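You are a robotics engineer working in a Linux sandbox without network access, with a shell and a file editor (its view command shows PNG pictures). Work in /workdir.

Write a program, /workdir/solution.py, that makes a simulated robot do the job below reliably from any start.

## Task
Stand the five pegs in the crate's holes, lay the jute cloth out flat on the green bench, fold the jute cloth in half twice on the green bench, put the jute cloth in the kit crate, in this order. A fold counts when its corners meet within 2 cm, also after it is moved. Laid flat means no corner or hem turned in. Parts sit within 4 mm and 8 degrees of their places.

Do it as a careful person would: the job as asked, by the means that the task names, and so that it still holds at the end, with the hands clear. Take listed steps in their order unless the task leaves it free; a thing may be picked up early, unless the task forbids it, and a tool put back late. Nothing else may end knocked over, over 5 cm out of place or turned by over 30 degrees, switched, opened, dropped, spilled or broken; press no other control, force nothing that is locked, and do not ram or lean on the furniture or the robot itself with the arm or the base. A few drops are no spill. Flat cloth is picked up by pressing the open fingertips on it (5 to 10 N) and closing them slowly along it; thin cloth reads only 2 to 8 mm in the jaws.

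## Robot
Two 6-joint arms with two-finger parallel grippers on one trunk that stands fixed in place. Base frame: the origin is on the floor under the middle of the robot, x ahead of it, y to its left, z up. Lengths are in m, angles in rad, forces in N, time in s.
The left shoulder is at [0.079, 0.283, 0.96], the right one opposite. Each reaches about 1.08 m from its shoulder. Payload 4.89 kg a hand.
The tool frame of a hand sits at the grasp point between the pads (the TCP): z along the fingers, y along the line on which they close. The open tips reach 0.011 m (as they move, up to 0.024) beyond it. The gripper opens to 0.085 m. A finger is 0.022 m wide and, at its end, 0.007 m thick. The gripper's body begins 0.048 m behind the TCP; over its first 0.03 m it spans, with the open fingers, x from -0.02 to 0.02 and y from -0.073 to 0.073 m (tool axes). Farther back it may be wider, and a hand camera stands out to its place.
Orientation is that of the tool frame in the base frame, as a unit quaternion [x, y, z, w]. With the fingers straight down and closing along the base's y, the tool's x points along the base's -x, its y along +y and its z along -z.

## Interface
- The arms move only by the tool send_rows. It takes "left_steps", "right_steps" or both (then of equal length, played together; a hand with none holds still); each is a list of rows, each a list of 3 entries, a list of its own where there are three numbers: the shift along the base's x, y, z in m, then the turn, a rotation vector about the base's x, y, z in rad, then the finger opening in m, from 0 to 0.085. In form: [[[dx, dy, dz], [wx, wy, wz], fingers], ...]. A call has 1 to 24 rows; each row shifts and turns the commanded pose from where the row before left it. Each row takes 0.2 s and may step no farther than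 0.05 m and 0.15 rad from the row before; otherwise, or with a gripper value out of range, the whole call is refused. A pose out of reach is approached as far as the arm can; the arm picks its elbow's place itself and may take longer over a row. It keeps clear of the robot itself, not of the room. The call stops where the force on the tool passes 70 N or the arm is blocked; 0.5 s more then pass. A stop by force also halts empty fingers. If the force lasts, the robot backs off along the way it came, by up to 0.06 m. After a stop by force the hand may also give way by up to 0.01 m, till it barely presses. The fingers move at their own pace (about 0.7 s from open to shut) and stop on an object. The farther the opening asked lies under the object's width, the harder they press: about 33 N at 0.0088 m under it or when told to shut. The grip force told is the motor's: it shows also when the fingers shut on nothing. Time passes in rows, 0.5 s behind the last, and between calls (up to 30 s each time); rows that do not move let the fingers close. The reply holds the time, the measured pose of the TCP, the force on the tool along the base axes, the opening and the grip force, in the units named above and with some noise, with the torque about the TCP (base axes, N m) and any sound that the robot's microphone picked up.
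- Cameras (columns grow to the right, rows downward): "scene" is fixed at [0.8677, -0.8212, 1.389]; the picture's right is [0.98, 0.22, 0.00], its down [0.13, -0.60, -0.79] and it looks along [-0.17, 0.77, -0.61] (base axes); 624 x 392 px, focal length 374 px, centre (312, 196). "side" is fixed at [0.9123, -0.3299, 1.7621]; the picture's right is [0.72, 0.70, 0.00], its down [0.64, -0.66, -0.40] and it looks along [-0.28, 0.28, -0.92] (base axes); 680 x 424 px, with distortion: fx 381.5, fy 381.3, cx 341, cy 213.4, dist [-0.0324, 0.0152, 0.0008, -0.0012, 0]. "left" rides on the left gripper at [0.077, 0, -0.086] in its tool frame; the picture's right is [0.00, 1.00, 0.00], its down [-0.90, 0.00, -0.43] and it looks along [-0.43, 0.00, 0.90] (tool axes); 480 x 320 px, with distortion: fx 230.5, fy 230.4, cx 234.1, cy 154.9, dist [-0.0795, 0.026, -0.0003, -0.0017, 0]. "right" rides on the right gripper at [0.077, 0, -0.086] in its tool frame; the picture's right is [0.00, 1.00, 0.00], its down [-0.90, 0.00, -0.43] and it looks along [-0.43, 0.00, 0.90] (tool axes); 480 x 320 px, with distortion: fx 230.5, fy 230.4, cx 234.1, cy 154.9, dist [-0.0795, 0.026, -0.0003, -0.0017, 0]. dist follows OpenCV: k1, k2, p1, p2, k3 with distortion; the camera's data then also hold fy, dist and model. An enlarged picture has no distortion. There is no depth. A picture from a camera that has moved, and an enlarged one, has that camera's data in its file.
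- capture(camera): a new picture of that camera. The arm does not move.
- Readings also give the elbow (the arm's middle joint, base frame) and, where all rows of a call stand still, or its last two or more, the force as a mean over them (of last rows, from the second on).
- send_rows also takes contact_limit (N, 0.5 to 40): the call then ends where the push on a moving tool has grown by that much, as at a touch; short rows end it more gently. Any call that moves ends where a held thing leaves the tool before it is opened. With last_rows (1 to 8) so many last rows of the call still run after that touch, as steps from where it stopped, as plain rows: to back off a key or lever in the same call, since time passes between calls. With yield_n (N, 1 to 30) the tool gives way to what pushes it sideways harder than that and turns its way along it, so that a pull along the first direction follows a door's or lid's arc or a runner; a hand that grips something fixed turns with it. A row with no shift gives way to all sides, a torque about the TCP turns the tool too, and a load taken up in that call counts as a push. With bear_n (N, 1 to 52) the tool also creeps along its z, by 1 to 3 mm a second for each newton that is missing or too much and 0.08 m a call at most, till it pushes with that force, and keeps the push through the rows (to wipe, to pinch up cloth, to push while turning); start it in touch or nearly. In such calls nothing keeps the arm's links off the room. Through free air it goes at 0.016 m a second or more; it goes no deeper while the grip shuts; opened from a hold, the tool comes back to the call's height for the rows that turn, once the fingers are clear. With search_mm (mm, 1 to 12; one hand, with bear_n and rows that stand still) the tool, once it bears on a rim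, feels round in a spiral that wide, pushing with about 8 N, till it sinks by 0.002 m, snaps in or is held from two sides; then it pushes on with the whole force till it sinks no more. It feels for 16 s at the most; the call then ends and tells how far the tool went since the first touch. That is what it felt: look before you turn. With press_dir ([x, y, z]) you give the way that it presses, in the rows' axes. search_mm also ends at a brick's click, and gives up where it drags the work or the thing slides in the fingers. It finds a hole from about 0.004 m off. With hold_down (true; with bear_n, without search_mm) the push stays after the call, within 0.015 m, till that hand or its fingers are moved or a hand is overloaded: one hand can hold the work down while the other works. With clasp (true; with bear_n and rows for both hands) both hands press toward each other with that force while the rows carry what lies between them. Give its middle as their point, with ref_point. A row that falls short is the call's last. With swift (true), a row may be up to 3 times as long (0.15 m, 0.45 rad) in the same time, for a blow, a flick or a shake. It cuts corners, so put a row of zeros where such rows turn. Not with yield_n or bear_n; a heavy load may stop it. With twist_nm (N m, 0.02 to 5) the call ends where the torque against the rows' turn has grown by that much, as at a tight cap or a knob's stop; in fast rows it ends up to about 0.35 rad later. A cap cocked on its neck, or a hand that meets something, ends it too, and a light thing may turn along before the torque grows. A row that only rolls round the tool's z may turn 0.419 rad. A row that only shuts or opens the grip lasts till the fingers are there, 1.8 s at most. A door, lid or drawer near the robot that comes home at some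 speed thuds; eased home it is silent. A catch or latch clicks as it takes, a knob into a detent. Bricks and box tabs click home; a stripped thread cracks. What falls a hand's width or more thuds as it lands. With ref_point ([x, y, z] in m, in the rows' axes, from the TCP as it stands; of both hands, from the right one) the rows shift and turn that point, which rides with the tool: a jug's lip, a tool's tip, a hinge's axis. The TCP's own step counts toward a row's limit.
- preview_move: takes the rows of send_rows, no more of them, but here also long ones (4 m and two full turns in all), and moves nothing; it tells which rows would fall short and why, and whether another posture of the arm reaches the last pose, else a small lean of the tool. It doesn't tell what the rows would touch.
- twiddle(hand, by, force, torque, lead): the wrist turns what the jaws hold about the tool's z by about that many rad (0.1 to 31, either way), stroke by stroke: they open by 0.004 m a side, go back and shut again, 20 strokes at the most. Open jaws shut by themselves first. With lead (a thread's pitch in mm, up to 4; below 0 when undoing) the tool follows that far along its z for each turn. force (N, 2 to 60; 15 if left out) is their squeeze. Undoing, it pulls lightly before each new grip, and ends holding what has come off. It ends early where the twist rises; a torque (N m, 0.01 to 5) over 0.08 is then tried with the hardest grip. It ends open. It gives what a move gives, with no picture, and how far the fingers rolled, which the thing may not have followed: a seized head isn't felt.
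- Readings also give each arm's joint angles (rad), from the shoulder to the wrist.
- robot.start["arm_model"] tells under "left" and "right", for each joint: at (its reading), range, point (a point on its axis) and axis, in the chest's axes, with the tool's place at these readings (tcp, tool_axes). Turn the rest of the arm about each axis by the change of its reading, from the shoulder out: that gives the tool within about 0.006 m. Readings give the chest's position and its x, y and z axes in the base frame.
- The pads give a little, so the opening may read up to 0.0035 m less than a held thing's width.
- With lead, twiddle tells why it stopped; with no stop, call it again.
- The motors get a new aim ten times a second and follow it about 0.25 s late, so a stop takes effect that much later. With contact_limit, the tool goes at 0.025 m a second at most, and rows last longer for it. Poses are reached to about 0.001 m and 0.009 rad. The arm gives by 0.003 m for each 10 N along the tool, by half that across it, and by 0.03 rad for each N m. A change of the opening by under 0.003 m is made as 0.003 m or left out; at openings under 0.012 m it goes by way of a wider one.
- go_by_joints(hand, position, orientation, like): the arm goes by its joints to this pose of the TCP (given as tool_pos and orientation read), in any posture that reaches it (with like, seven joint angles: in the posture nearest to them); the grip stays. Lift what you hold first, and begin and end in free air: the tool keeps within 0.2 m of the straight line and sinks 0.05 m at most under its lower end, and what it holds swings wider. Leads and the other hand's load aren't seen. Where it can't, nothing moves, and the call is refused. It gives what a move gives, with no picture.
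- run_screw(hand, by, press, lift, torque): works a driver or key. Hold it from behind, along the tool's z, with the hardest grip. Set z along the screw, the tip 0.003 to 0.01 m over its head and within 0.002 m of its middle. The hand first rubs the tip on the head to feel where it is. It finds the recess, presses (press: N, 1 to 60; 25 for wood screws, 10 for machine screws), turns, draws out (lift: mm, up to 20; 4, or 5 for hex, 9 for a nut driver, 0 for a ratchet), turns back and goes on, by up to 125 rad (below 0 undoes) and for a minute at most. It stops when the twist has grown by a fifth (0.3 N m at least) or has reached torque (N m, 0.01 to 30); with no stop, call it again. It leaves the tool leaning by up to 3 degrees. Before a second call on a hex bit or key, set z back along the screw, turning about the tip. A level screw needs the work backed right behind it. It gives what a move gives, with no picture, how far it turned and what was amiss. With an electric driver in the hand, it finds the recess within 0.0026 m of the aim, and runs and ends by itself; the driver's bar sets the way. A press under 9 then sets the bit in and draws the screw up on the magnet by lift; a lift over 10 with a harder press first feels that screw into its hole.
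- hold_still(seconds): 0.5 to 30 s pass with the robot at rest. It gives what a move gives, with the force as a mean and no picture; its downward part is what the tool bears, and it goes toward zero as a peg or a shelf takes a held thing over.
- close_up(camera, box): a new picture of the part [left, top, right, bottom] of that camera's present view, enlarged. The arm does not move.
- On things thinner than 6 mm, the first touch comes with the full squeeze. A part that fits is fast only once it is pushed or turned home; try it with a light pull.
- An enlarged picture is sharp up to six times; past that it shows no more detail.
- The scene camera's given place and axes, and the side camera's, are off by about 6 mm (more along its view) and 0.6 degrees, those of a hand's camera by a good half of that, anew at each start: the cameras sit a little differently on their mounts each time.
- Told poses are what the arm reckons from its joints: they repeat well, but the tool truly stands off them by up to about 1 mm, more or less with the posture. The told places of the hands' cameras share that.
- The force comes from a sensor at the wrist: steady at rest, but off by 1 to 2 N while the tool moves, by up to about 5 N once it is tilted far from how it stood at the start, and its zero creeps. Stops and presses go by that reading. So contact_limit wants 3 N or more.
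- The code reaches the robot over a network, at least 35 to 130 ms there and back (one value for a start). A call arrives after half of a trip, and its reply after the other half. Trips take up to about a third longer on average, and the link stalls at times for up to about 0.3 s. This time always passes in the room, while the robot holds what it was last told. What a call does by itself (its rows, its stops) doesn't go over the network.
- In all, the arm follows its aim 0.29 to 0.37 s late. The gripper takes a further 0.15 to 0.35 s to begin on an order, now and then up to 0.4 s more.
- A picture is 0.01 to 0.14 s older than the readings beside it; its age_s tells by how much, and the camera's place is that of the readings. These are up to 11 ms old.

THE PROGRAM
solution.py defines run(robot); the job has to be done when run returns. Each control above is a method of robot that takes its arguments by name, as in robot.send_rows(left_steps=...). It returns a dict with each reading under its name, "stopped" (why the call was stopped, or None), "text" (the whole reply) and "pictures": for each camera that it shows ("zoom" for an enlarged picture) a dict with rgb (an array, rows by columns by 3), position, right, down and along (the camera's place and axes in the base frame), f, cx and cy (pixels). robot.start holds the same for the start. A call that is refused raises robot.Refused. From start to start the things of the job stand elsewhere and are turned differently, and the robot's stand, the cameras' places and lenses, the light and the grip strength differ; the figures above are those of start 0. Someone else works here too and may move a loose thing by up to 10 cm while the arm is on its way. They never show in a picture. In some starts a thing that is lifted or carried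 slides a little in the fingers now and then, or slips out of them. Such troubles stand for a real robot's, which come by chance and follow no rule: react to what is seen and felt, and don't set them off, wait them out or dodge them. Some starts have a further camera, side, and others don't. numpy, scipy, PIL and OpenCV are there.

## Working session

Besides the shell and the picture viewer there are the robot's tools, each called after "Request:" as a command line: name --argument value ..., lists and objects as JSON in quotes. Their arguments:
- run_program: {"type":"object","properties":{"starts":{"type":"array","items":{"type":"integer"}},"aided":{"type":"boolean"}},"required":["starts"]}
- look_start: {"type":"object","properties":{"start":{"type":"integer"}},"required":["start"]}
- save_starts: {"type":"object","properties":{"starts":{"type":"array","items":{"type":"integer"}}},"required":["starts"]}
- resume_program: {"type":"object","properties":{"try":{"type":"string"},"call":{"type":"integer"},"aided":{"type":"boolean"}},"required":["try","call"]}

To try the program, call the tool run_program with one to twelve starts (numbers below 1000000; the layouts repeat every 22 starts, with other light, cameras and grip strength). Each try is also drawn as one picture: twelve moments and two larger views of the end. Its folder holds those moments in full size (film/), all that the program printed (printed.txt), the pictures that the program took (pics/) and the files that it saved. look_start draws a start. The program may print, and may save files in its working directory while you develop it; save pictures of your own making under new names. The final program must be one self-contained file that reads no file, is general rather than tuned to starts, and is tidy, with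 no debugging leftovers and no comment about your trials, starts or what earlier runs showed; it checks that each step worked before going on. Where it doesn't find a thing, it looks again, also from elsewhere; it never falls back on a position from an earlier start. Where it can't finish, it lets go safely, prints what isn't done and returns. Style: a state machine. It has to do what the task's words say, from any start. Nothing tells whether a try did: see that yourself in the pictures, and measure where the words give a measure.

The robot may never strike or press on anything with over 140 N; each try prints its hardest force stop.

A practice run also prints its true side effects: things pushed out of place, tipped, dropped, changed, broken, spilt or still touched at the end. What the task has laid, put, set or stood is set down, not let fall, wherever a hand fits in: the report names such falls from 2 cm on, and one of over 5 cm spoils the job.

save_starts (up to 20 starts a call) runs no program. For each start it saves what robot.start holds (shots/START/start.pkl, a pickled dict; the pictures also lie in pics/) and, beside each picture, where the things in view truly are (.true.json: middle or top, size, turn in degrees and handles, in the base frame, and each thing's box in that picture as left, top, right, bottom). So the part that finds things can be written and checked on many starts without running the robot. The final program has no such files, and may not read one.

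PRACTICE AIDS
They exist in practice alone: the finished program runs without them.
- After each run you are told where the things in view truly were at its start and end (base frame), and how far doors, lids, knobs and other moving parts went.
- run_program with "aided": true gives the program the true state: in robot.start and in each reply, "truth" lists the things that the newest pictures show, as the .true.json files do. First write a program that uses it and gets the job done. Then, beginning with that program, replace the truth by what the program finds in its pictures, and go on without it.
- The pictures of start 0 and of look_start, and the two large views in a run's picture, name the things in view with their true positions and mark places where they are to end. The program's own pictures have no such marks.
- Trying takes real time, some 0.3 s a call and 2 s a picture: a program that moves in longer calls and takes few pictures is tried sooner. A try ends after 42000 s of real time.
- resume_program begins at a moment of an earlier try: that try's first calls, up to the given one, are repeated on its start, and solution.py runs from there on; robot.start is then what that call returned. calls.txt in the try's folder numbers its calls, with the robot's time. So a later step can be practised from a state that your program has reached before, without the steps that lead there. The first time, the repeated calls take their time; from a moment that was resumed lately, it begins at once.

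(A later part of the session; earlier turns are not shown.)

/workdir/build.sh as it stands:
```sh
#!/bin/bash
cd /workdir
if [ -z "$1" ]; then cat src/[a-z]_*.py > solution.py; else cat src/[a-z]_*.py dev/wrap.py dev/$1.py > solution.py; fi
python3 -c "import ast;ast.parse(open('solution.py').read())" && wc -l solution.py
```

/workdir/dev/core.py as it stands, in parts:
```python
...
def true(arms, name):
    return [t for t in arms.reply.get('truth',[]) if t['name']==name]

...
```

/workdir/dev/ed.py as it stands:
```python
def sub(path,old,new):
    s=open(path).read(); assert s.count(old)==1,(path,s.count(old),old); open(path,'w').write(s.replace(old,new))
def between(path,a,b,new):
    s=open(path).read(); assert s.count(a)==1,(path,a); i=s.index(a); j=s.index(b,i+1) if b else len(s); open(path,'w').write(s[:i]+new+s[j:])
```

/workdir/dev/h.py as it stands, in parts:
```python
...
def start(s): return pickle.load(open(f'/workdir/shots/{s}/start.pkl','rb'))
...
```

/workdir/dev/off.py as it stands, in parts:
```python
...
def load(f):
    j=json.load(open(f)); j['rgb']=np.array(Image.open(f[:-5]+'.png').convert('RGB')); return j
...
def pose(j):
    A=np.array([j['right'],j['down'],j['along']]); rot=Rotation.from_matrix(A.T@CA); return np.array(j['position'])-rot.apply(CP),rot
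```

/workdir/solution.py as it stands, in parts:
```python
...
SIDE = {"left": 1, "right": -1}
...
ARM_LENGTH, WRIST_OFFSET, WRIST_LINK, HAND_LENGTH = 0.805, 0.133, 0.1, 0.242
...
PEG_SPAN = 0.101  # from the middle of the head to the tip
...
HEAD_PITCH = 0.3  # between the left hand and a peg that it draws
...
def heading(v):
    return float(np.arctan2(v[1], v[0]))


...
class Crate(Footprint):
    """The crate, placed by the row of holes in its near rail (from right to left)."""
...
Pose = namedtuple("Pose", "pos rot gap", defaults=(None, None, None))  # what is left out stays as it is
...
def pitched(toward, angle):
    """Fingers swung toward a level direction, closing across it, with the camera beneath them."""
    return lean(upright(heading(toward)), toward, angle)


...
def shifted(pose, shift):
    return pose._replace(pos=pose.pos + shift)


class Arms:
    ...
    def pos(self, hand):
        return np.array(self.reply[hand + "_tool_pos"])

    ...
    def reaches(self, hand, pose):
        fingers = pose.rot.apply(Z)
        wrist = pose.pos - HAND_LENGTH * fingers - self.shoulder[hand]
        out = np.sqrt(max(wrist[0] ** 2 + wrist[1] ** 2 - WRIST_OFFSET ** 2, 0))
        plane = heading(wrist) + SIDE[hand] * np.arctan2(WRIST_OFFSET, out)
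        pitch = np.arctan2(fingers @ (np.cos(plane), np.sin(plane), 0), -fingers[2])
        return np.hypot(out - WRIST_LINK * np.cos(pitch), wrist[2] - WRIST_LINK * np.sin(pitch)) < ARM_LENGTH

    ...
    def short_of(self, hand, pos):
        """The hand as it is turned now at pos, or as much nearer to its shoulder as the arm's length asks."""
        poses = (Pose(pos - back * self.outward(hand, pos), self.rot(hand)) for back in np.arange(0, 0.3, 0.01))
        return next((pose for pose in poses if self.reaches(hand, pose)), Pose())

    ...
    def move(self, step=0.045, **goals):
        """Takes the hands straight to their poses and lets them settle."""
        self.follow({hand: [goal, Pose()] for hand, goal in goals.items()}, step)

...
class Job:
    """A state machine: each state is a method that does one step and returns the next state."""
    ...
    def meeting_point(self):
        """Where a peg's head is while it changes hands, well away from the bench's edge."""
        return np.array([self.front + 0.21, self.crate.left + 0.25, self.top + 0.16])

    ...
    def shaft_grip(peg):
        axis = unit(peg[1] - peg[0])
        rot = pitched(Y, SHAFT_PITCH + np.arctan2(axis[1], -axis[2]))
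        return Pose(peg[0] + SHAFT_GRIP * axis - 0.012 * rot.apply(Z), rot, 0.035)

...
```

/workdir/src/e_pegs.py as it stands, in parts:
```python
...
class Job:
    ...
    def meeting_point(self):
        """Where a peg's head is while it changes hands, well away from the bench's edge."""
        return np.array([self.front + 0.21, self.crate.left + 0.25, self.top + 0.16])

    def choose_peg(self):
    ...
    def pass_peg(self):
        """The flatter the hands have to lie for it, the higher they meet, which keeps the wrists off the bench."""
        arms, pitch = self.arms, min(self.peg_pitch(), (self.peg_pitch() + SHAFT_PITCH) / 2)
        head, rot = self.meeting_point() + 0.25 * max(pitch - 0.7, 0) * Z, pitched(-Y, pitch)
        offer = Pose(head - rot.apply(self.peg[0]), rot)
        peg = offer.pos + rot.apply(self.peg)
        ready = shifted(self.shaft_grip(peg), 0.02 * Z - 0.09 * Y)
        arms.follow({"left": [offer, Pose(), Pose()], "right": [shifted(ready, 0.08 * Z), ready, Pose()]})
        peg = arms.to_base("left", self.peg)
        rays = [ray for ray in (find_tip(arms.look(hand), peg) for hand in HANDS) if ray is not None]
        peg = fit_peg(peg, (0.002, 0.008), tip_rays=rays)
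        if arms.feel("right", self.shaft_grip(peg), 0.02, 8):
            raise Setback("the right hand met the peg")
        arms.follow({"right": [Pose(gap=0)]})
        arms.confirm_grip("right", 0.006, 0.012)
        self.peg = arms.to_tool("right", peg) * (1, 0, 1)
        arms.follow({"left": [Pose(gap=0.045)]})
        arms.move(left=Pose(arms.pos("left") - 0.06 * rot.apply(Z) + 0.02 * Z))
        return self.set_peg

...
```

```bash
cd /workdir && cat > dev/o5.py <<'E'
import json,glob,pickle,sys,numpy as np
sys.path.insert(0,'/workdir')
from solution import *
import solution as S
class R: pass
def margin(A,hand,pose):
    fingers = pose.rot.apply(Z)
    wrist = pose.pos - HAND_LENGTH * fingers - A.shoulder[hand]
    out = np.sqrt(max(wrist[0] ** 2 + wrist[1] ** 2 - WRIST_OFFSET ** 2, 0))
    plane = heading(wrist) + SIDE[hand] * np.arctan2(WRIST_OFFSET, out)
    pitch = np.arctan2(fingers @ (np.cos(plane), np.sin(plane), 0), -fingers[2])
    return ARM_LENGTH-np.hypot(out - WRIST_LINK * np.cos(pitch), wrist[2] - WRIST_LINK * np.sin(pitch))
holes={}
for f in sorted(glob.glob('runs/0[67]*/log.jsonl')+glob.glob('runs/08*/log.jsonl')):
    s=int(f.split('start')[1].split('/')[0].split('_')[0])
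    for l in open(f):
        j=json.loads(l)
        if j.get('tag')=='survey' and 'holes' in j: holes[s%22]=(np.array(j['holes']),j['front'],j['top']);break
for s in range(22):
    r=R(); r.start=pickle.load(open(f'shots/{s}/start.pkl','rb'))
    job=Job(r); A=job.arms
    if s not in holes: print(s,'none'); continue
    job.crate=Crate(holes[s][0]); job.front,job.top=holes[s][1:]
    T=json.load(open(glob.glob(f'shots/{s}/pics/*scene*.true.json')[0])); T=T if isinstance(T,list) else T['things']
    P=np.array([t['centre'] for t in T if t['name']=='ground peg'])
    m=job.meeting_point(); out=[]
    for pitch in (0.3,0.45,0.6):
        rot=pitched(-Y,pitch); offer=Pose(m-rot.apply([0,0,0.004]),rot)
        out.append((round(margin(A,'left',offer)*1000),round(margin(A,'left',shifted(offer,-0.06*rot.apply(Z)+0.02*Z))*1000)))
    g=job.shaft_grip(np.array([m,m-PEG_SPAN*Z]))
    print(s,np.round(m,3),'pegs y',P[:,1].min(),'x',P[:,0].min(),P[:,0].max(),out,round(margin(A,'right',g)*1000),np.round(A.shoulder['left'],3))
E
python3 dev/o5.py
```

```text
0 [0.795 0.    0.899] pegs y 0.26 x 0.67 0.812 [(83, 69), (100, 90), (116, 111)] 147 [0.06 0.42 0.96]
1 [ 0.847 -0.099  0.899] pegs y 0.13 x 0.729 0.863 [(-7, -18), (12, 6), (29, 29)] 118 [0.06 0.42 0.96]
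2 [0.796 0.001 0.899] pegs y 0.284 x 0.718 0.855 [(83, 68), (100, 90), (115, 110)] 145 [0.06 0.42 0.96]
3 [ 0.795 -0.001  0.899] pegs y 0.273 x 0.691 0.806 [(83, 68), (100, 90), (116, 110)] 147 [0.06 0.42 0.96]
4 [ 0.795 -0.     0.899] pegs y 0.211 x 0.696 0.835 [(84, 69), (101, 91), (117, 111)] 147 [0.06 0.42 0.96]
5 [0.796 0.002 0.898] pegs y 0.277 x 0.826 0.947 [(83, 68), (100, 90), (116, 110)] 145 [0.06 0.42 0.96]
6 [ 0.796 -0.051  0.899] pegs y 0.25 x 0.727 0.869 [(60, 48), (79, 71), (96, 94)] 160 [0.06 0.42 0.96]
7 [0.798 0.001 0.9  ] pegs y 0.233 x 0.733 0.868 [(81, 67), (99, 88), (114, 109)] 144 [0.06 0.42 0.96]
8 [0.798 0.1   0.899] pegs y 0.307 x 0.704 0.844 [(117, 99), (130, 115), (142, 130)] 106 [0.06 0.42 0.96]
9 [0.796 0.051 0.899] pegs y 0.277 x 0.807 0.936 [(103, 86), (118, 105), (132, 123)] 129 [0.06 0.42 0.96]
10 [0.794 0.002 0.9  ] pegs y 0.215 x 0.715 0.851 [(85, 70), (102, 92), (118, 112)] 147 [0.06 0.42 0.96]
11 [0.796 0.    0.899] pegs y 0.224 x 0.672 0.816 [(83, 68), (100, 90), (116, 110)] 146 [0.06 0.42 0.96]
12 [0.796 0.001 0.899] pegs y 0.224 x 0.817 0.96 [(83, 68), (100, 90), (116, 110)] 146 [0.06 0.42 0.96]
13 [ 0.797 -0.     0.899] pegs y 0.273 x 0.676 0.82 [(82, 67), (99, 89), (115, 109)] 145 [0.06 0.42 0.96]
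14 [0.797 0.001 0.899] pegs y 0.231 x 0.74 0.884 [(81, 67), (99, 88), (114, 108)] 144 [0.06 0.42 0.96]
15 [0.796 0.    0.899] pegs y 0.214 x 0.672 0.789 [(82, 68), (99, 89), (115, 110)] 146 [0.06 0.42 0.96]
16 [0.796 0.002 0.9  ] pegs y 0.238 x 0.802 0.946 [(83, 68), (100, 90), (116, 110)] 145 [0.06 0.42 0.96]
17 [0.797 0.051 0.899] pegs y 0.3 x 0.707 0.846 [(102, 85), (117, 104), (131, 122)] 127 [0.06 0.42 0.96]
18 [0.796 0.    0.898] pegs y 0.242 x 0.823 0.963 [(82, 68), (100, 89), (115, 110)] 146 [0.06 0.42 0.96]
19 [0.796 0.003 0.899] pegs y 0.212 x 0.79 0.928 [(84, 69), (101, 90), (116, 111)] 145 [0.06 0.42 0.96]
20 [0.796 0.001 0.899] pegs y 0.292 x 0.648 0.791 [(82, 68), (100, 90), (115, 110)] 145 [0.06 0.42 0.96]
21 [0.795 0.101 0.899] pegs y 0.362 x 0.624 0.767 [(119, 101), (133, 118), (145, 133)] 109 [0.06 0.42 0.96]
```

```bash
cd /workdir && python3 - <<'E'
import sys; sys.path.insert(0,'dev')
from ed import *
sub('src/e_pegs.py','''        """Where a peg's head is while it changes hands, well away from the bench's edge."""
        return np.array([self.front + 0.21, self.crate.left + 0.25, self.top + 0.16])
''','''        """Where a peg's head is while it changes hands: well away from the bench's edge, yet in easy reach."""
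        for depth in np.arange(0.21, 0.1, -0.01):
            point = np.array([self.front + depth, self.crate.left + 0.25, self.top + 0.16])
            if self.arms.reaches("left", Pose(point + (0.015, 0, 0.08), pitched(-Y, HEAD_PITCH))):
                break
        return point
''')
sub('src/e_pegs.py','''arms.move(left=Pose(arms.pos("left") - 0.06 * rot.apply(Z) + 0.02 * Z))''','''arms.move(left=arms.short_of("left", arms.pos("left") - 0.06 * rot.apply(Z) + 0.02 * Z))''')
E
./build.sh && python3 dev/o5.py | head -8; awk 'length>120' solution.py; python3 -m pyflakes solution.py 2>&1 | head; ./build.sh r_all; cat dev/r_all.py
```

```text
1219 solution.py
0 [0.795 0.    0.899] pegs y 0.26 x 0.67 0.812 [(83, 69), (100, 90), (116, 111)] 147 [0.06 0.42 0.96]
1 [ 0.797 -0.099  0.899] pegs y 0.13 x 0.729 0.863 [(35, 24), (56, 50), (74, 74)] 167 [0.06 0.42 0.96]
2 [0.796 0.001 0.899] pegs y 0.284 x 0.718 0.855 [(83, 68), (100, 90), (115, 110)] 145 [0.06 0.42 0.96]
3 [ 0.795 -0.001  0.899] pegs y 0.273 x 0.691 0.806 [(83, 68), (100, 90), (116, 110)] 147 [0.06 0.42 0.96]
4 [ 0.795 -0.     0.899] pegs y 0.211 x 0.696 0.835 [(84, 69), (101, 91), (117, 111)] 147 [0.06 0.42 0.96]
5 [0.796 0.002 0.898] pegs y 0.277 x 0.826 0.947 [(83, 68), (100, 90), (116, 110)] 145 [0.06 0.42 0.96]
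6 [ 0.796 -0.051  0.899] pegs y 0.25 x 0.727 0.869 [(60, 48), (79, 71), (96, 94)] 160 [0.06 0.42 0.96]
7 [0.798 0.001 0.9  ] pegs y 0.233 x 0.733 0.868 [(81, 67), (99, 88), (114, 109)] 144 [0.06 0.42 0.96]
python3.13: No module named pyflakes
1282 solution.py
def run(robot):
    job,spy=spied(robot); A=job.arms
    def after(name,where,half):
        f=getattr(job,name)
        def g(*a,**k):
            try: return f(*a,**k)
            finally: zoom(job,spy,where(),half)
        g.__name__=name; setattr(job,name,g)

    after('fold_twice',lambda:(job.front+0.1,job.lane()-0.1,job.top),0.15)
    after('check_crate',lambda:job.crate.floor,0.15)
    job.run()
```

```bash
cd /workdir && ./build.sh && cp -r src src_bak_081
```

```text
1219 solution.py
```

Request:
run_program --starts '[242,243,244,245,246,247,248,249,250,251,252,253]'

```text
start 242: the program ran to its end; ended at 410 s after 243 calls; force stops 0; side effects: none; picture: runs/081_start242/film.png
truly, at the start (base frame, m): ground peg middle [0.67, 0.26, 0.798], turned -82.0 degrees; ground peg middle [0.699, 0.313, 0.798], turned -82.0 degrees; ground peg middle [0.741, 0.27, 0.798], turned -82.0 degrees; ground peg middle [0.77, 0.323, 0.798], turned -82.0 degrees; ground peg middle [0.812, 0.28, 0.798], turned -82.0 degrees; jute cloth middle [0.791, -0.028, 0.743], its own corners [[0.688, 0.161, 0.741], [0.61, -0.175, 0.742], [0.663, -0.083, 0.742], [0.806, 0.04, 0.743]], 56% lying open; green bench top [0.86, -0.01, 0.74], turned -90.0 degrees; kit crate top [0.839, -0.37, 0.745], turned -90.0 degrees; peg block middle [0.739, 0.297, 0.757], turned -82.0 degrees; kit crate middle [0.82, -0.37, 0.76], turned -90.0 degrees
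truly, at the end (base frame, m): ground peg middle [0.676, -0.37, 0.798], turned 111.0 degrees; ground peg middle [0.676, -0.274, 0.798], turned 105.0 degrees; ground peg middle [0.677, -0.466, 0.798], turned 107.0 degrees; ground peg middle [0.676, -0.322, 0.798], turned 104.0 degrees; ground peg middle [0.679, -0.418, 0.798], turned 105.0 degrees; jute cloth middle [0.843, -0.372, 0.752], its own corners [[0.738, -0.456, 0.753], [0.741, -0.455, 0.746], [0.738, -0.453, 0.747], [0.735, -0.454, 0.748]], 25% lying open; green bench top [0.86, -0.01, 0.74], turned -90.0 degrees; kit crate top [0.839, -0.37, 0.745], turned -90.0 degrees; kit crate middle [0.82, -0.37, 0.76], turned -90.0 degrees; peg block middle [0.739, 0.297, 0.757], turned -82.0 degrees

start 243: the program ran to its end; ended at 449 s after 253 calls; force stops 0; side effects: none; picture: runs/081_start243/film.png
truly, at the start (base frame, m): ground peg middle [0.729, 0.13, 0.798], turned -68.0 degrees; ground peg middle [0.744, 0.188, 0.798], turned -68.0 degrees; ground peg middle [0.796, 0.157, 0.798], turned -68.0 degrees; ground peg middle [0.811, 0.215, 0.798], turned -68.0 degrees; ground peg middle [0.863, 0.184, 0.798], turned -68.0 degrees; jute cloth middle [0.834, -0.111, 0.743], its own corners [[0.655, 0.008, 0.741], [0.742, -0.325, 0.742], [0.747, -0.22, 0.742], [0.814, -0.041, 0.744]], 56% lying open; green bench top [0.91, -0.11, 0.74], turned -90.0 degrees; kit crate top [0.889, -0.47, 0.745], turned -90.0 degrees; kit crate middle [0.87, -0.47, 0.76], turned -90.0 degrees; peg block middle [0.787, 0.182, 0.757], turned -68.0 degrees
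truly, at the end (base frame, m): ground peg middle [0.723, -0.566, 0.798], turned 135.0 degrees; ground peg middle [0.723, -0.422, 0.798], turned 132.0 degrees; ground peg middle [0.724, -0.519, 0.798], turned 133.0 degrees; ground peg middle [0.724, -0.373, 0.798], turned 129.0 degrees; ground peg middle [0.724, -0.47, 0.798], turned 129.0 degrees; jute cloth middle [0.888, -0.474, 0.75], its own corners [[0.791, -0.562, 0.754], [0.784, -0.559, 0.746], [0.784, -0.558, 0.748], [0.791, -0.558, 0.749]], 26% lying open; green bench top [0.91, -0.11, 0.74], turned -90.0 degrees; kit crate top [0.887, -0.47, 0.745], turned -90.0 degrees; kit crate middle [0.867, -0.47, 0.76], turned -90.0 degrees; peg block middle [0.787, 0.182, 0.757], turned -68.0 degrees

start 244: the program ran to its end; ended at 402 s after 241 calls; force stops 0; side effects: none; picture: runs/081_start244/film.png
truly, at the start (base frame, m): ground peg middle [0.718, 0.284, 0.798], turned -72.0 degrees; ground peg middle [0.737, 0.34, 0.798], turned -72.0 degrees; ground peg middle [0.786, 0.306, 0.798], turned -72.0 degrees; ground peg middle [0.806, 0.363, 0.798], turned -72.0 degrees; ground peg middle [0.855, 0.328, 0.798], turned -72.0 degrees; jute cloth middle [0.778, -0.016, 0.744], its own corners [[0.634, 0.144, 0.741], [0.635, -0.2, 0.742], [0.666, -0.099, 0.742], [0.775, 0.054, 0.743]], 55% lying open; green bench top [0.86, -0.01, 0.74], turned -90.0 degrees; kit crate top [0.839, -0.37, 0.745], turned -90.0 degrees; peg block middle [0.779, 0.332, 0.757], turned -72.0 degrees; kit crate middle [0.82, -0.37, 0.76], turned -90.0 degrees
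truly, at the end (base frame, m): ground peg middle [0.675, -0.466, 0.798], turned 120.0 degrees; ground peg middle [0.675, -0.322, 0.798], turned 114.0 degrees; ground peg middle [0.677, -0.417, 0.798], turned 117.0 degrees; ground peg middle [0.675, -0.273, 0.798], turned 110.0 degrees; ground peg middle [0.675, -0.37, 0.798], turned 115.0 degrees; jute cloth middle [0.831, -0.367, 0.75], its own corners [[0.739, -0.462, 0.752], [0.738, -0.462, 0.746], [0.738, -0.462, 0.748], [0.735, -0.458, 0.748]], 26% lying open; green bench top [0.86, -0.01, 0.74], turned -90.0 degrees; kit crate top [0.838, -0.37, 0.745], turned -90.0 degrees; kit crate middle [0.818, -0.37, 0.76], turned -90.0 degrees; peg block middle [0.779, 0.332, 0.757], turned -72.0 degrees

start 245: the program ran to its end; ended at 409 s after 243 calls; force stops 0; side effects: none; picture: runs/081_start245/film.png
truly, at the start (base frame, m): ground peg middle [0.691, 0.36, 0.798], turned -127.0 degrees; ground peg middle [0.749, 0.376, 0.798], turned -127.0 degrees; ground peg middle [0.749, 0.316, 0.798], turned -127.0 degrees; ground peg middle [0.806, 0.333, 0.798], turned -127.0 degrees; ground peg middle [0.806, 0.273, 0.798], turned -127.0 degrees; jute cloth middle [0.867, -0.004, 0.744], its own corners [[0.724, 0.157, 0.741], [0.723, -0.187, 0.742], [0.755, -0.087, 0.742], [0.865, 0.066, 0.743]], 56% lying open; green bench top [0.86, -0.01, 0.74], turned -90.0 degrees; kit crate top [0.839, -0.37, 0.745], turned -90.0 degrees; peg block middle [0.766, 0.336, 0.757], turned -127.0 degrees; kit crate middle [0.82, -0.37, 0.76], turned -90.0 degrees
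truly, at the end (base frame, m): ground peg middle [0.677, -0.322, 0.798], turned 45.0 degrees; ground peg middle [0.675, -0.275, 0.798], turned 57.0 degrees; ground peg middle [0.675, -0.418, 0.798], turned 71.0 degrees; ground peg middle [0.674, -0.37, 0.798], turned 73.0 degrees; ground peg middle [0.674, -0.466, 0.798], turned 75.0 degrees; jute cloth middle [0.833, -0.368, 0.75], its own corners [[0.739, -0.462, 0.754], [0.74, -0.464, 0.746], [0.74, -0.463, 0.748], [0.739, -0.459, 0.749]], 26% lying open; green bench top [0.86, -0.01, 0.74], turned -90.0 degrees; kit crate top [0.837, -0.37, 0.745], turned -90.0 degrees; kit crate middle [0.818, -0.37, 0.76], turned -90.0 degrees; peg block middle [0.766, 0.336, 0.757], turned -127.0 degrees

start 246: the program ran to its end; ended at 431 s after 242 calls; force stops 0; side effects: none; picture: runs/081_start246/film.png
truly, at the start (base frame, m): ground peg middle [0.696, 0.211, 0.798], turned -74.0 degrees; ground peg middle [0.718, 0.267, 0.798], turned -74.0 degrees; ground peg middle [0.765, 0.231, 0.798], turned -74.0 degrees; ground peg middle [0.787, 0.287, 0.798], turned -74.0 degrees; ground peg middle [0.835, 0.25, 0.798], turned -74.0 degrees; jute cloth middle [0.855, 0.004, 0.743], its own corners [[0.744, 0.189, 0.741], [0.679, -0.149, 0.742], [0.729, -0.056, 0.742], [0.867, 0.072, 0.744]], 56% lying open; green bench top [0.86, -0.01, 0.74], turned -90.0 degrees; kit crate top [0.839, -0.37, 0.745], turned -90.0 degrees; peg block middle [0.759, 0.257, 0.757], turned -74.0 degrees; kit crate middle [0.82, -0.37, 0.76], turned -90.0 degrees
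truly, at the end (base frame, m): ground peg middle [0.677, -0.466, 0.798], turned 125.0 degrees; ground peg middle [0.678, -0.321, 0.798], turned 120.0 degrees; ground peg middle [0.676, -0.419, 0.798], turned 122.0 degrees; ground peg middle [0.677, -0.274, 0.798], turned 116.0 degrees; ground peg middle [0.676, -0.369, 0.798], turned 119.0 degrees; jute cloth middle [0.84, -0.366, 0.749], its own corners [[0.739, -0.457, 0.752], [0.742, -0.452, 0.746], [0.741, -0.452, 0.747], [0.738, -0.456, 0.749]], 26% lying open; green bench top [0.86, -0.01, 0.74], turned -90.0 degrees; kit crate top [0.839, -0.37, 0.745], turned -90.0 degrees; kit crate middle [0.82, -0.37, 0.76], turned -90.0 degrees; peg block middle [0.759, 0.256, 0.757], turned -74.0 degrees

start 247: the program ran to its end; ended at 430 s after 242 calls; force stops 0; side effects: none; picture: runs/081_start247/film.png
truly, at the start (base frame, m): ground peg middle [0.826, 0.277, 0.798], turned -58.0 degrees; ground peg middle [0.83, 0.336, 0.798], turned -58.0 degrees; ground peg middle [0.887, 0.315, 0.798], turned -58.0 degrees; ground peg middle [0.891, 0.375, 0.798], turned -58.0 degrees; ground peg middle [0.947, 0.354, 0.798], turned -58.0 degrees; jute cloth middle [0.862, -0.003, 0.744], its own corners [[0.682, 0.116, 0.741], [0.769, -0.217, 0.742], [0.774, -0.111, 0.742], [0.843, 0.064, 0.743]], 56% lying open; green bench top [0.86, -0.01, 0.74], turned -90.0 degrees; kit crate top [0.839, -0.37, 0.745], turned -90.0 degrees; kit crate middle [0.82, -0.37, 0.76], turned -90.0 degrees; peg block middle [0.874, 0.338, 0.757], turned -58.0 degrees
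truly, at the end (base frame, m): ground peg middle [0.676, -0.466, 0.798], turned 134.0 degrees; ground peg middle [0.677, -0.37, 0.798], turned 132.0 degrees; ground peg middle [0.677, -0.418, 0.798], turned 132.0 degrees; ground peg middle [0.677, -0.274, 0.798], turned 129.0 degrees; ground peg middle [0.678, -0.322, 0.798], turned 135.0 degrees; jute cloth middle [0.833, -0.368, 0.749], its own corners [[0.741, -0.462, 0.753], [0.739, -0.463, 0.746], [0.74, -0.463, 0.748], [0.738, -0.46, 0.748]], 26% lying open; green bench top [0.86, -0.01, 0.74], turned -90.0 degrees; kit crate top [0.839, -0.37, 0.745], turned -90.0 degrees; kit crate middle [0.82, -0.37, 0.76], turned -90.0 degrees; peg block middle [0.874, 0.338, 0.757], turned -58.0 degrees

start 248: the program ran to its end; ended at 411 s after 241 calls; force stops 0; side effects: none; picture: runs/081_start248/film.png
truly, at the start (base frame, m): ground peg middle [0.727, 0.25, 0.798], turned -82.0 degrees; ground peg middle [0.756, 0.302, 0.798], turned -82.0 degrees; ground peg middle [0.798, 0.26, 0.798], turned -82.0 degrees; ground peg middle [0.827, 0.312, 0.798], turned -82.0 degrees; ground peg middle [0.869, 0.27, 0.798], turned -82.0 degrees; jute cloth middle [0.789, -0.07, 0.744], its own corners [[0.647, 0.092, 0.741], [0.644, -0.252, 0.742], [0.676, -0.152, 0.742], [0.788, -0.001, 0.743]], 55% lying open; green bench top [0.86, -0.06, 0.74], turned -90.0 degrees; kit crate top [0.839, -0.42, 0.745], turned -90.0 degrees; kit crate middle [0.82, -0.42, 0.76], turned -90.0 degrees; peg block middle [0.796, 0.286, 0.757], turned -82.0 degrees
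truly, at the end (base frame, m): ground peg middle [0.674, -0.515, 0.798], turned 107.0 degrees; ground peg middle [0.673, -0.372, 0.798], turned 107.0 degrees; ground peg middle [0.674, -0.468, 0.798], turned 106.0 degrees; ground peg middle [0.675, -0.324, 0.798], turned 106.0 degrees; ground peg middle [0.674, -0.42, 0.798], turned 105.0 degrees; jute cloth middle [0.837, -0.419, 0.753], its own corners [[0.737, -0.505, 0.753], [0.733, -0.499, 0.746], [0.733, -0.498, 0.748], [0.734, -0.505, 0.749]], 25% lying open; green bench top [0.86, -0.06, 0.74], turned -90.0 degrees; kit crate top [0.836, -0.42, 0.745], turned -90.0 degrees; kit crate middle [0.817, -0.42, 0.76], turned -90.0 degrees; peg block middle [0.796, 0.286, 0.757], turned -82.0 degrees

start 249: the program ran to its end; ended at 412 s after 241 calls; force stops 0; side effects: none; picture: runs/081_start249/film.png
truly, at the start (base frame, m): ground peg middle [0.733, 0.233, 0.798], turned -69.0 degrees; ground peg middle [0.75, 0.291, 0.798], turned -69.0 degrees; ground peg middle [0.801, 0.259, 0.798], turned -69.0 degrees; ground peg middle [0.818, 0.316, 0.798], turned -69.0 degrees; ground peg middle [0.868, 0.284, 0.798], turned -69.0 degrees; jute cloth middle [0.833, -0.041, 0.744], its own corners [[0.707, 0.133, 0.741], [0.672, -0.209, 0.742], [0.713, -0.113, 0.742], [0.837, 0.03, 0.744]], 55% lying open; green bench top [0.86, -0.01, 0.74], turned -90.0 degrees; kit crate top [0.839, -0.37, 0.745], turned -90.0 degrees; peg block middle [0.793, 0.284, 0.757], turned -69.0 degrees; kit crate middle [0.82, -0.37, 0.76], turned -90.0 degrees
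truly, at the end (base frame, m): ground peg middle [0.674, -0.465, 0.798], turned 129.0 degrees; ground peg middle [0.675, -0.322, 0.798], turned 122.0 degrees; ground peg middle [0.674, -0.417, 0.798], turned 123.0 degrees; ground peg middle [0.677, -0.273, 0.798], turned 118.0 degrees; ground peg middle [0.674, -0.37, 0.798], turned 121.0 degrees; jute cloth middle [0.839, -0.37, 0.752], its own corners [[0.742, -0.459, 0.753], [0.74, -0.459, 0.746], [0.738, -0.458, 0.747], [0.74, -0.458, 0.749]], 25% lying open; green bench top [0.86, -0.01, 0.74], turned -90.0 degrees; kit crate top [0.837, -0.37, 0.745], turned -90.0 degrees; kit crate middle [0.818, -0.37, 0.76], turned -90.0 degrees; peg block middle [0.793, 0.284, 0.757], turned -69.0 degrees

start 250: the program ran to its end; ended at 419 s after 241 calls; force stops 0; side effects: none; picture: runs/081_start250/film.png
truly, at the start (base frame, m): ground peg middle [0.704, 0.307, 0.798], turned -78.0 degrees; ground peg middle [0.729, 0.361, 0.798], turned -78.0 degrees; ground peg middle [0.774, 0.322, 0.798], turned -78.0 degrees; ground peg middle [0.799, 0.377, 0.798], turned -78.0 degrees; ground peg middle [0.844, 0.337, 0.798], turned -78.0 degrees; jute cloth middle [0.816, 0.126, 0.743], its own corners [[0.658, 0.272, 0.741], [0.693, -0.07, 0.742], [0.714, 0.032, 0.742], [0.806, 0.196, 0.743]], 55% lying open; green bench top [0.86, 0.09, 0.74], turned -90.0 degrees; kit crate top [0.839, -0.27, 0.745], turned -90.0 degrees; peg block middle [0.77, 0.348, 0.757], turned -78.0 degrees; kit crate middle [0.82, -0.27, 0.76], turned -90.0 degrees
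truly, at the end (base frame, m): ground peg middle [0.674, -0.318, 0.798], turned 110.0 degrees; ground peg middle [0.673, -0.222, 0.798], turned 107.0 degrees; ground peg middle [0.676, -0.367, 0.798], turned 109.0 degrees; ground peg middle [0.673, -0.174, 0.798], turned 105.0 degrees; ground peg middle [0.673, -0.271, 0.798], turned 108.0 degrees; jute cloth middle [0.835, -0.271, 0.75], its own corners [[0.737, -0.357, 0.752], [0.735, -0.358, 0.746], [0.735, -0.359, 0.748], [0.733, -0.353, 0.749]], 26% lying open; green bench top [0.86, 0.09, 0.74], turned -90.0 degrees; kit crate top [0.836, -0.27, 0.745], turned -90.0 degrees; kit crate middle [0.817, -0.27, 0.76], turned -90.0 degrees; peg block middle [0.77, 0.347, 0.757], turned -77.0 degrees

start 251: the program ran to its end; ended at 425 s after 241 calls; force stops 0; side effects: none; picture: runs/081_start251/film.png
truly, at the start (base frame, m): ground peg middle [0.807, 0.277, 0.798], turned -63.0 degrees; ground peg middle [0.818, 0.336, 0.798], turned -63.0 degrees; ground peg middle [0.872, 0.309, 0.798], turned -63.0 degrees; ground peg middle [0.882, 0.368, 0.798], turned -63.0 degrees; ground peg middle [0.936, 0.341, 0.798], turned -63.0 degrees; jute cloth middle [0.826, 0.1, 0.744], its own corners [[0.692, 0.269, 0.742], [0.674, -0.075, 0.742], [0.71, 0.023, 0.742], [0.827, 0.17, 0.743]], 55% lying open; green bench top [0.86, 0.04, 0.74], turned -90.0 degrees; kit crate top [0.839, -0.32, 0.745], turned -90.0 degrees; kit crate middle [0.82, -0.32, 0.76], turned -90.0 degrees; peg block middle [0.861, 0.334, 0.757], turned -63.0 degrees
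truly, at the end (base frame, m): ground peg middle [0.674, -0.416, 0.798], turned 131.0 degrees; ground peg middle [0.672, -0.321, 0.798], turned 129.0 degrees; ground peg middle [0.674, -0.369, 0.798], turned 130.0 degrees; ground peg middle [0.673, -0.226, 0.798], turned 121.0 degrees; ground peg middle [0.672, -0.273, 0.798], turned 123.0 degrees; jute cloth middle [0.838, -0.322, 0.75], its own corners [[0.735, -0.411, 0.753], [0.732, -0.401, 0.746], [0.733, -0.4, 0.748], [0.734, -0.401, 0.749]], 25% lying open; green bench top [0.86, 0.04, 0.74], turned -90.0 degrees; kit crate top [0.835, -0.32, 0.745], turned -90.0 degrees; kit crate middle [0.816, -0.32, 0.76], turned -90.0 degrees; peg block middle [0.861, 0.334, 0.757], turned -63.0 degrees

start 252: the program ran to its end; ended at 448 s after 263 calls; force stops 0; side effects: none; picture: runs/081_start252/film.png
truly, at the start (base frame, m): ground peg middle [0.715, 0.261, 0.798], turned -109.0 degrees; ground peg middle [0.764, 0.295, 0.798], turned -109.0 degrees; ground peg middle [0.783, 0.238, 0.798], turned -109.0 degrees; ground peg middle [0.832, 0.272, 0.798], turned -109.0 degrees; ground peg middle [0.851, 0.215, 0.798], turned -109.0 degrees; jute cloth middle [0.838, 0.038, 0.744], its own corners [[0.709, 0.209, 0.741], [0.681, -0.134, 0.742], [0.72, -0.035, 0.742], [0.841, 0.108, 0.744]], 55% lying open; green bench top [0.86, -0.01, 0.74], turned -90.0 degrees; kit crate top [0.839, -0.37, 0.745], turned -90.0 degrees; kit crate middle [0.82, -0.37, 0.76], turned -90.0 degrees
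truly, at the end (base frame, m): ground peg middle [0.677, -0.371, 0.798], turned 85.0 degrees; ground peg middle [0.676, -0.274, 0.798], turned 80.0 degrees; ground peg middle [0.679, -0.418, 0.798], turned 75.0 degrees; ground peg middle [0.677, -0.322, 0.798], turned 81.0 degrees; ground peg middle [0.678, -0.467, 0.798], turned 86.0 degrees; jute cloth middle [0.831, -0.364, 0.75], its own corners [[0.746, -0.463, 0.753], [0.737, -0.457, 0.746], [0.736, -0.454, 0.748], [0.742, -0.463, 0.746]], 26% lying open; green bench top [0.86, -0.01, 0.74], turned -90.0 degrees; kit crate top [0.84, -0.369, 0.745], turned -90.0 degrees; kit crate middle [0.82, -0.37, 0.76], turned -90.0 degrees; peg block middle [0.793, 0.262, 0.757], turned -109.0 degrees
set_peg: the peg's tip is not where it should be

start 253: the program ran to its end; ended at 433 s after 242 calls; force stops 0; side effects: none; picture: runs/081_start253/film.png
truly, at the start (base frame, m): ground peg middle [0.672, 0.226, 0.798], turned -91.0 degrees; ground peg middle [0.709, 0.274, 0.798], turned -91.0 degrees; ground peg middle [0.744, 0.225, 0.798], turned -91.0 degrees; ground peg middle [0.781, 0.273, 0.798], turned -91.0 degrees; ground peg middle [0.816, 0.224, 0.798], turned -91.0 degrees; jute cloth middle [0.852, 0.002, 0.743], its own corners [[0.751, 0.191, 0.741], [0.67, -0.143, 0.742], [0.725, -0.054, 0.742], [0.866, 0.072, 0.743]], 56% lying open; green bench top [0.86, -0.01, 0.74], turned -90.0 degrees; kit crate top [0.839, -0.37, 0.745], turned -90.0 degrees; kit crate middle [0.82, -0.37, 0.76], turned -90.0 degrees; peg block middle [0.746, 0.252, 0.757], turned -91.0 degrees
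truly, at the end (base frame, m): ground peg middle [0.675, -0.369, 0.798], turned 105.0 degrees; ground peg middle [0.673, -0.274, 0.798], turned 103.0 degrees; ground peg middle [0.673, -0.418, 0.798], turned 105.0 degrees; ground peg middle [0.673, -0.322, 0.798], turned 102.0 degrees; ground peg middle [0.673, -0.466, 0.798], turned 105.0 degrees; jute cloth middle [0.841, -0.377, 0.749], its own corners [[0.736, -0.452, 0.753], [0.735, -0.463, 0.746], [0.733, -0.46, 0.747], [0.734, -0.451, 0.749]], 27% lying open; green bench top [0.86, -0.01, 0.74], turned -90.0 degrees; kit crate top [0.836, -0.37, 0.745], turned -90.0 degrees; kit crate middle [0.817, -0.37, 0.76], turned -90.0 degrees; peg block middle [0.746, 0.252, 0.757], turned -91.0 degrees
```

View /workdir/runs/081_start252/film.png

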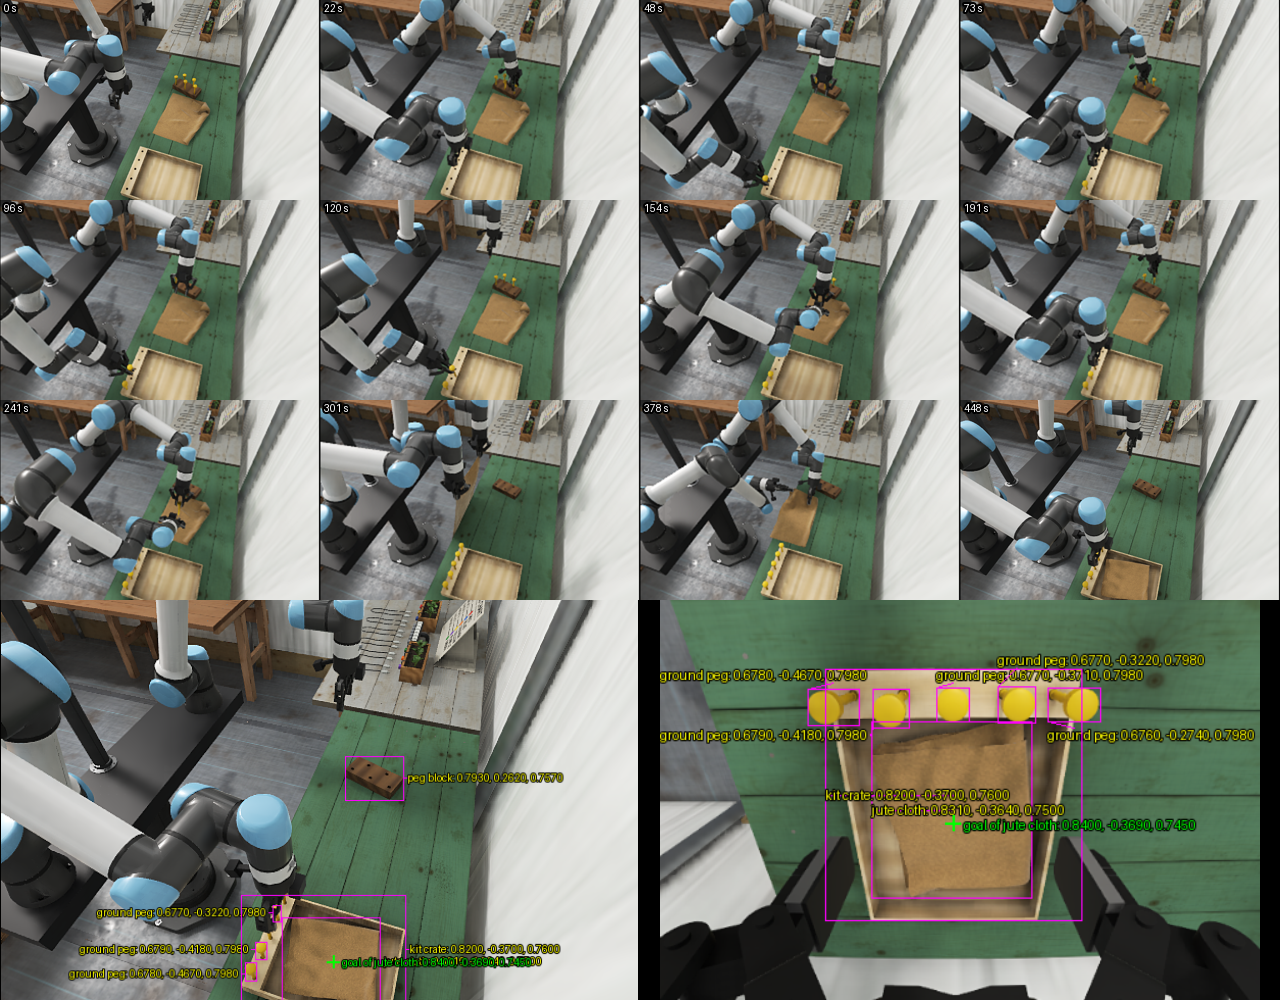

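```bash
cd /workdir; ls runs/081_start252 runs/081_start252/pics | head -30; sed -n 1,400p runs/081_start252/calls.txt | cut -c1-110 | sed -n 1,6p; ls runs/081_start252/pics/*.png | wc -l; ls runs/081_start253/pics/*.png | wc -l; ls runs/081_start252/pics/*.png | xargs -n1 basename | tr '\n' ' '
```

```text
runs/081_start252:
calls.txt
film
film.png
pics
printed.txt
solution.py

runs/081_start252/pics:
000_left.json
000_left.png
000_right.json
000_right.png
000_scene.json
000_scene.png
000_side.json
000_side.png
002_left.json
002_left.png
003_right.json
003_right.png
005_left.json
005_left.png
006_right.json
006_right.png
009_left.json
009_left.png
010_right.json
010_right.png
012_right.json
1 2.9 s send_rows
2 3.0 s capture
3 3.0 s capture
4 4.6 s send_rows
5 4.7 s capture
6 4.8 s capture
86
79
000_left.png 000_right.png 000_scene.png 000_side.png 002_left.png 003_right.png 005_left.png 006_right.png 009_left.png 010_right.png 012_right.png 014_right.png 015_right.png 018_right.png 020_right.png 022_left.png 025_left.png 027_left.png 034_left.png 035_right.png 043_right.png 045_right.png 049_right.png 056_right.png 059_left.png 061_left.png 064_left.png 071_left.png 072_right.png 080_right.png 082_right.png 086_right.png 092_right.png 099_right.png 102_right.png 104_right.png 106_right.png 109_right.png 112_right.png 119_right.png 122_left.png 124_left.png 126_left.png 132_left.png 133_right.png 140_right.png 143_right.png 146_right.png 153_right.png 156_left.png 158_left.png 160_left.png 166_left.png 167_right.png 174_right.png 176_right.png 180_right.png 186_right.png 189_left.png 191_left.png 193_left.png 199_left.png 200_right.png 206_right.png 209_right.png 212_right.png 219_right.png 221_left.png 222_right.png 228_left.png 229_right.png 239_left.png 240_right.png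 246_left.png 247_right.png 254_left.png 255_right.png 259_left.png 260_right.png 266_left.png 267_right.png 283_right.png 288_right.png 293_right.png 296_right.png 306_right.png 
```

```bash
cd /workdir && python3 - <<'E'
from PIL import Image
fs=['072_right','080_right','082_right','086_right','092_right','104_right']
W=Image.new('RGB',(1440,640))
for k,f in enumerate(fs): W.paste(Image.open(f'runs/081_start252/pics/{f}.png').convert('RGB'),(480*(k%3),320*(k//3)))
W.save('pics/s252.png')
E
sed -n 55,95p runs/081_start252/calls.txt | tr '\n' ';'
```

```text
55 72.6 s send_rows;56 74.1 s send_rows;57 78.1 s send_rows;58 78.2 s capture;59 78.3 s capture;60 82.7 s send_rows;61 84.2 s send_rows;62 85.5 s send_rows;63 86.9 s send_rows;64 90.3 s send_rows;65 90.4 s capture;66 92.2 s send_rows;67 92.3 s capture;68 93.5 s send_rows;69 95.7 s send_rows;70 96.0 s capture;71 97.6 s send_rows;72 99.7 s send_rows;73 100.8 s send_rows;74 101.9 s send_rows;75 102.0 s capture;76 103.0 s send_rows;77 104.5 s send_rows;78 107.8 s send_rows;79 110.0 s send_rows;80 112.3 s send_rows;81 112.4 s capture;82 113.8 s send_rows;83 114.0 s capture;84 115.6 s send_rows;85 115.7 s capture;86 118.1 s send_rows;87 118.2 s capture;88 120.0 s send_rows;89 120.1 s capture;90 121.3 s send_rows;91 122.8 s send_rows;92 122.9 s capture;93 124.4 s send_rows;94 127.5 s send_rows;95 128.9 s send_rows;
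```

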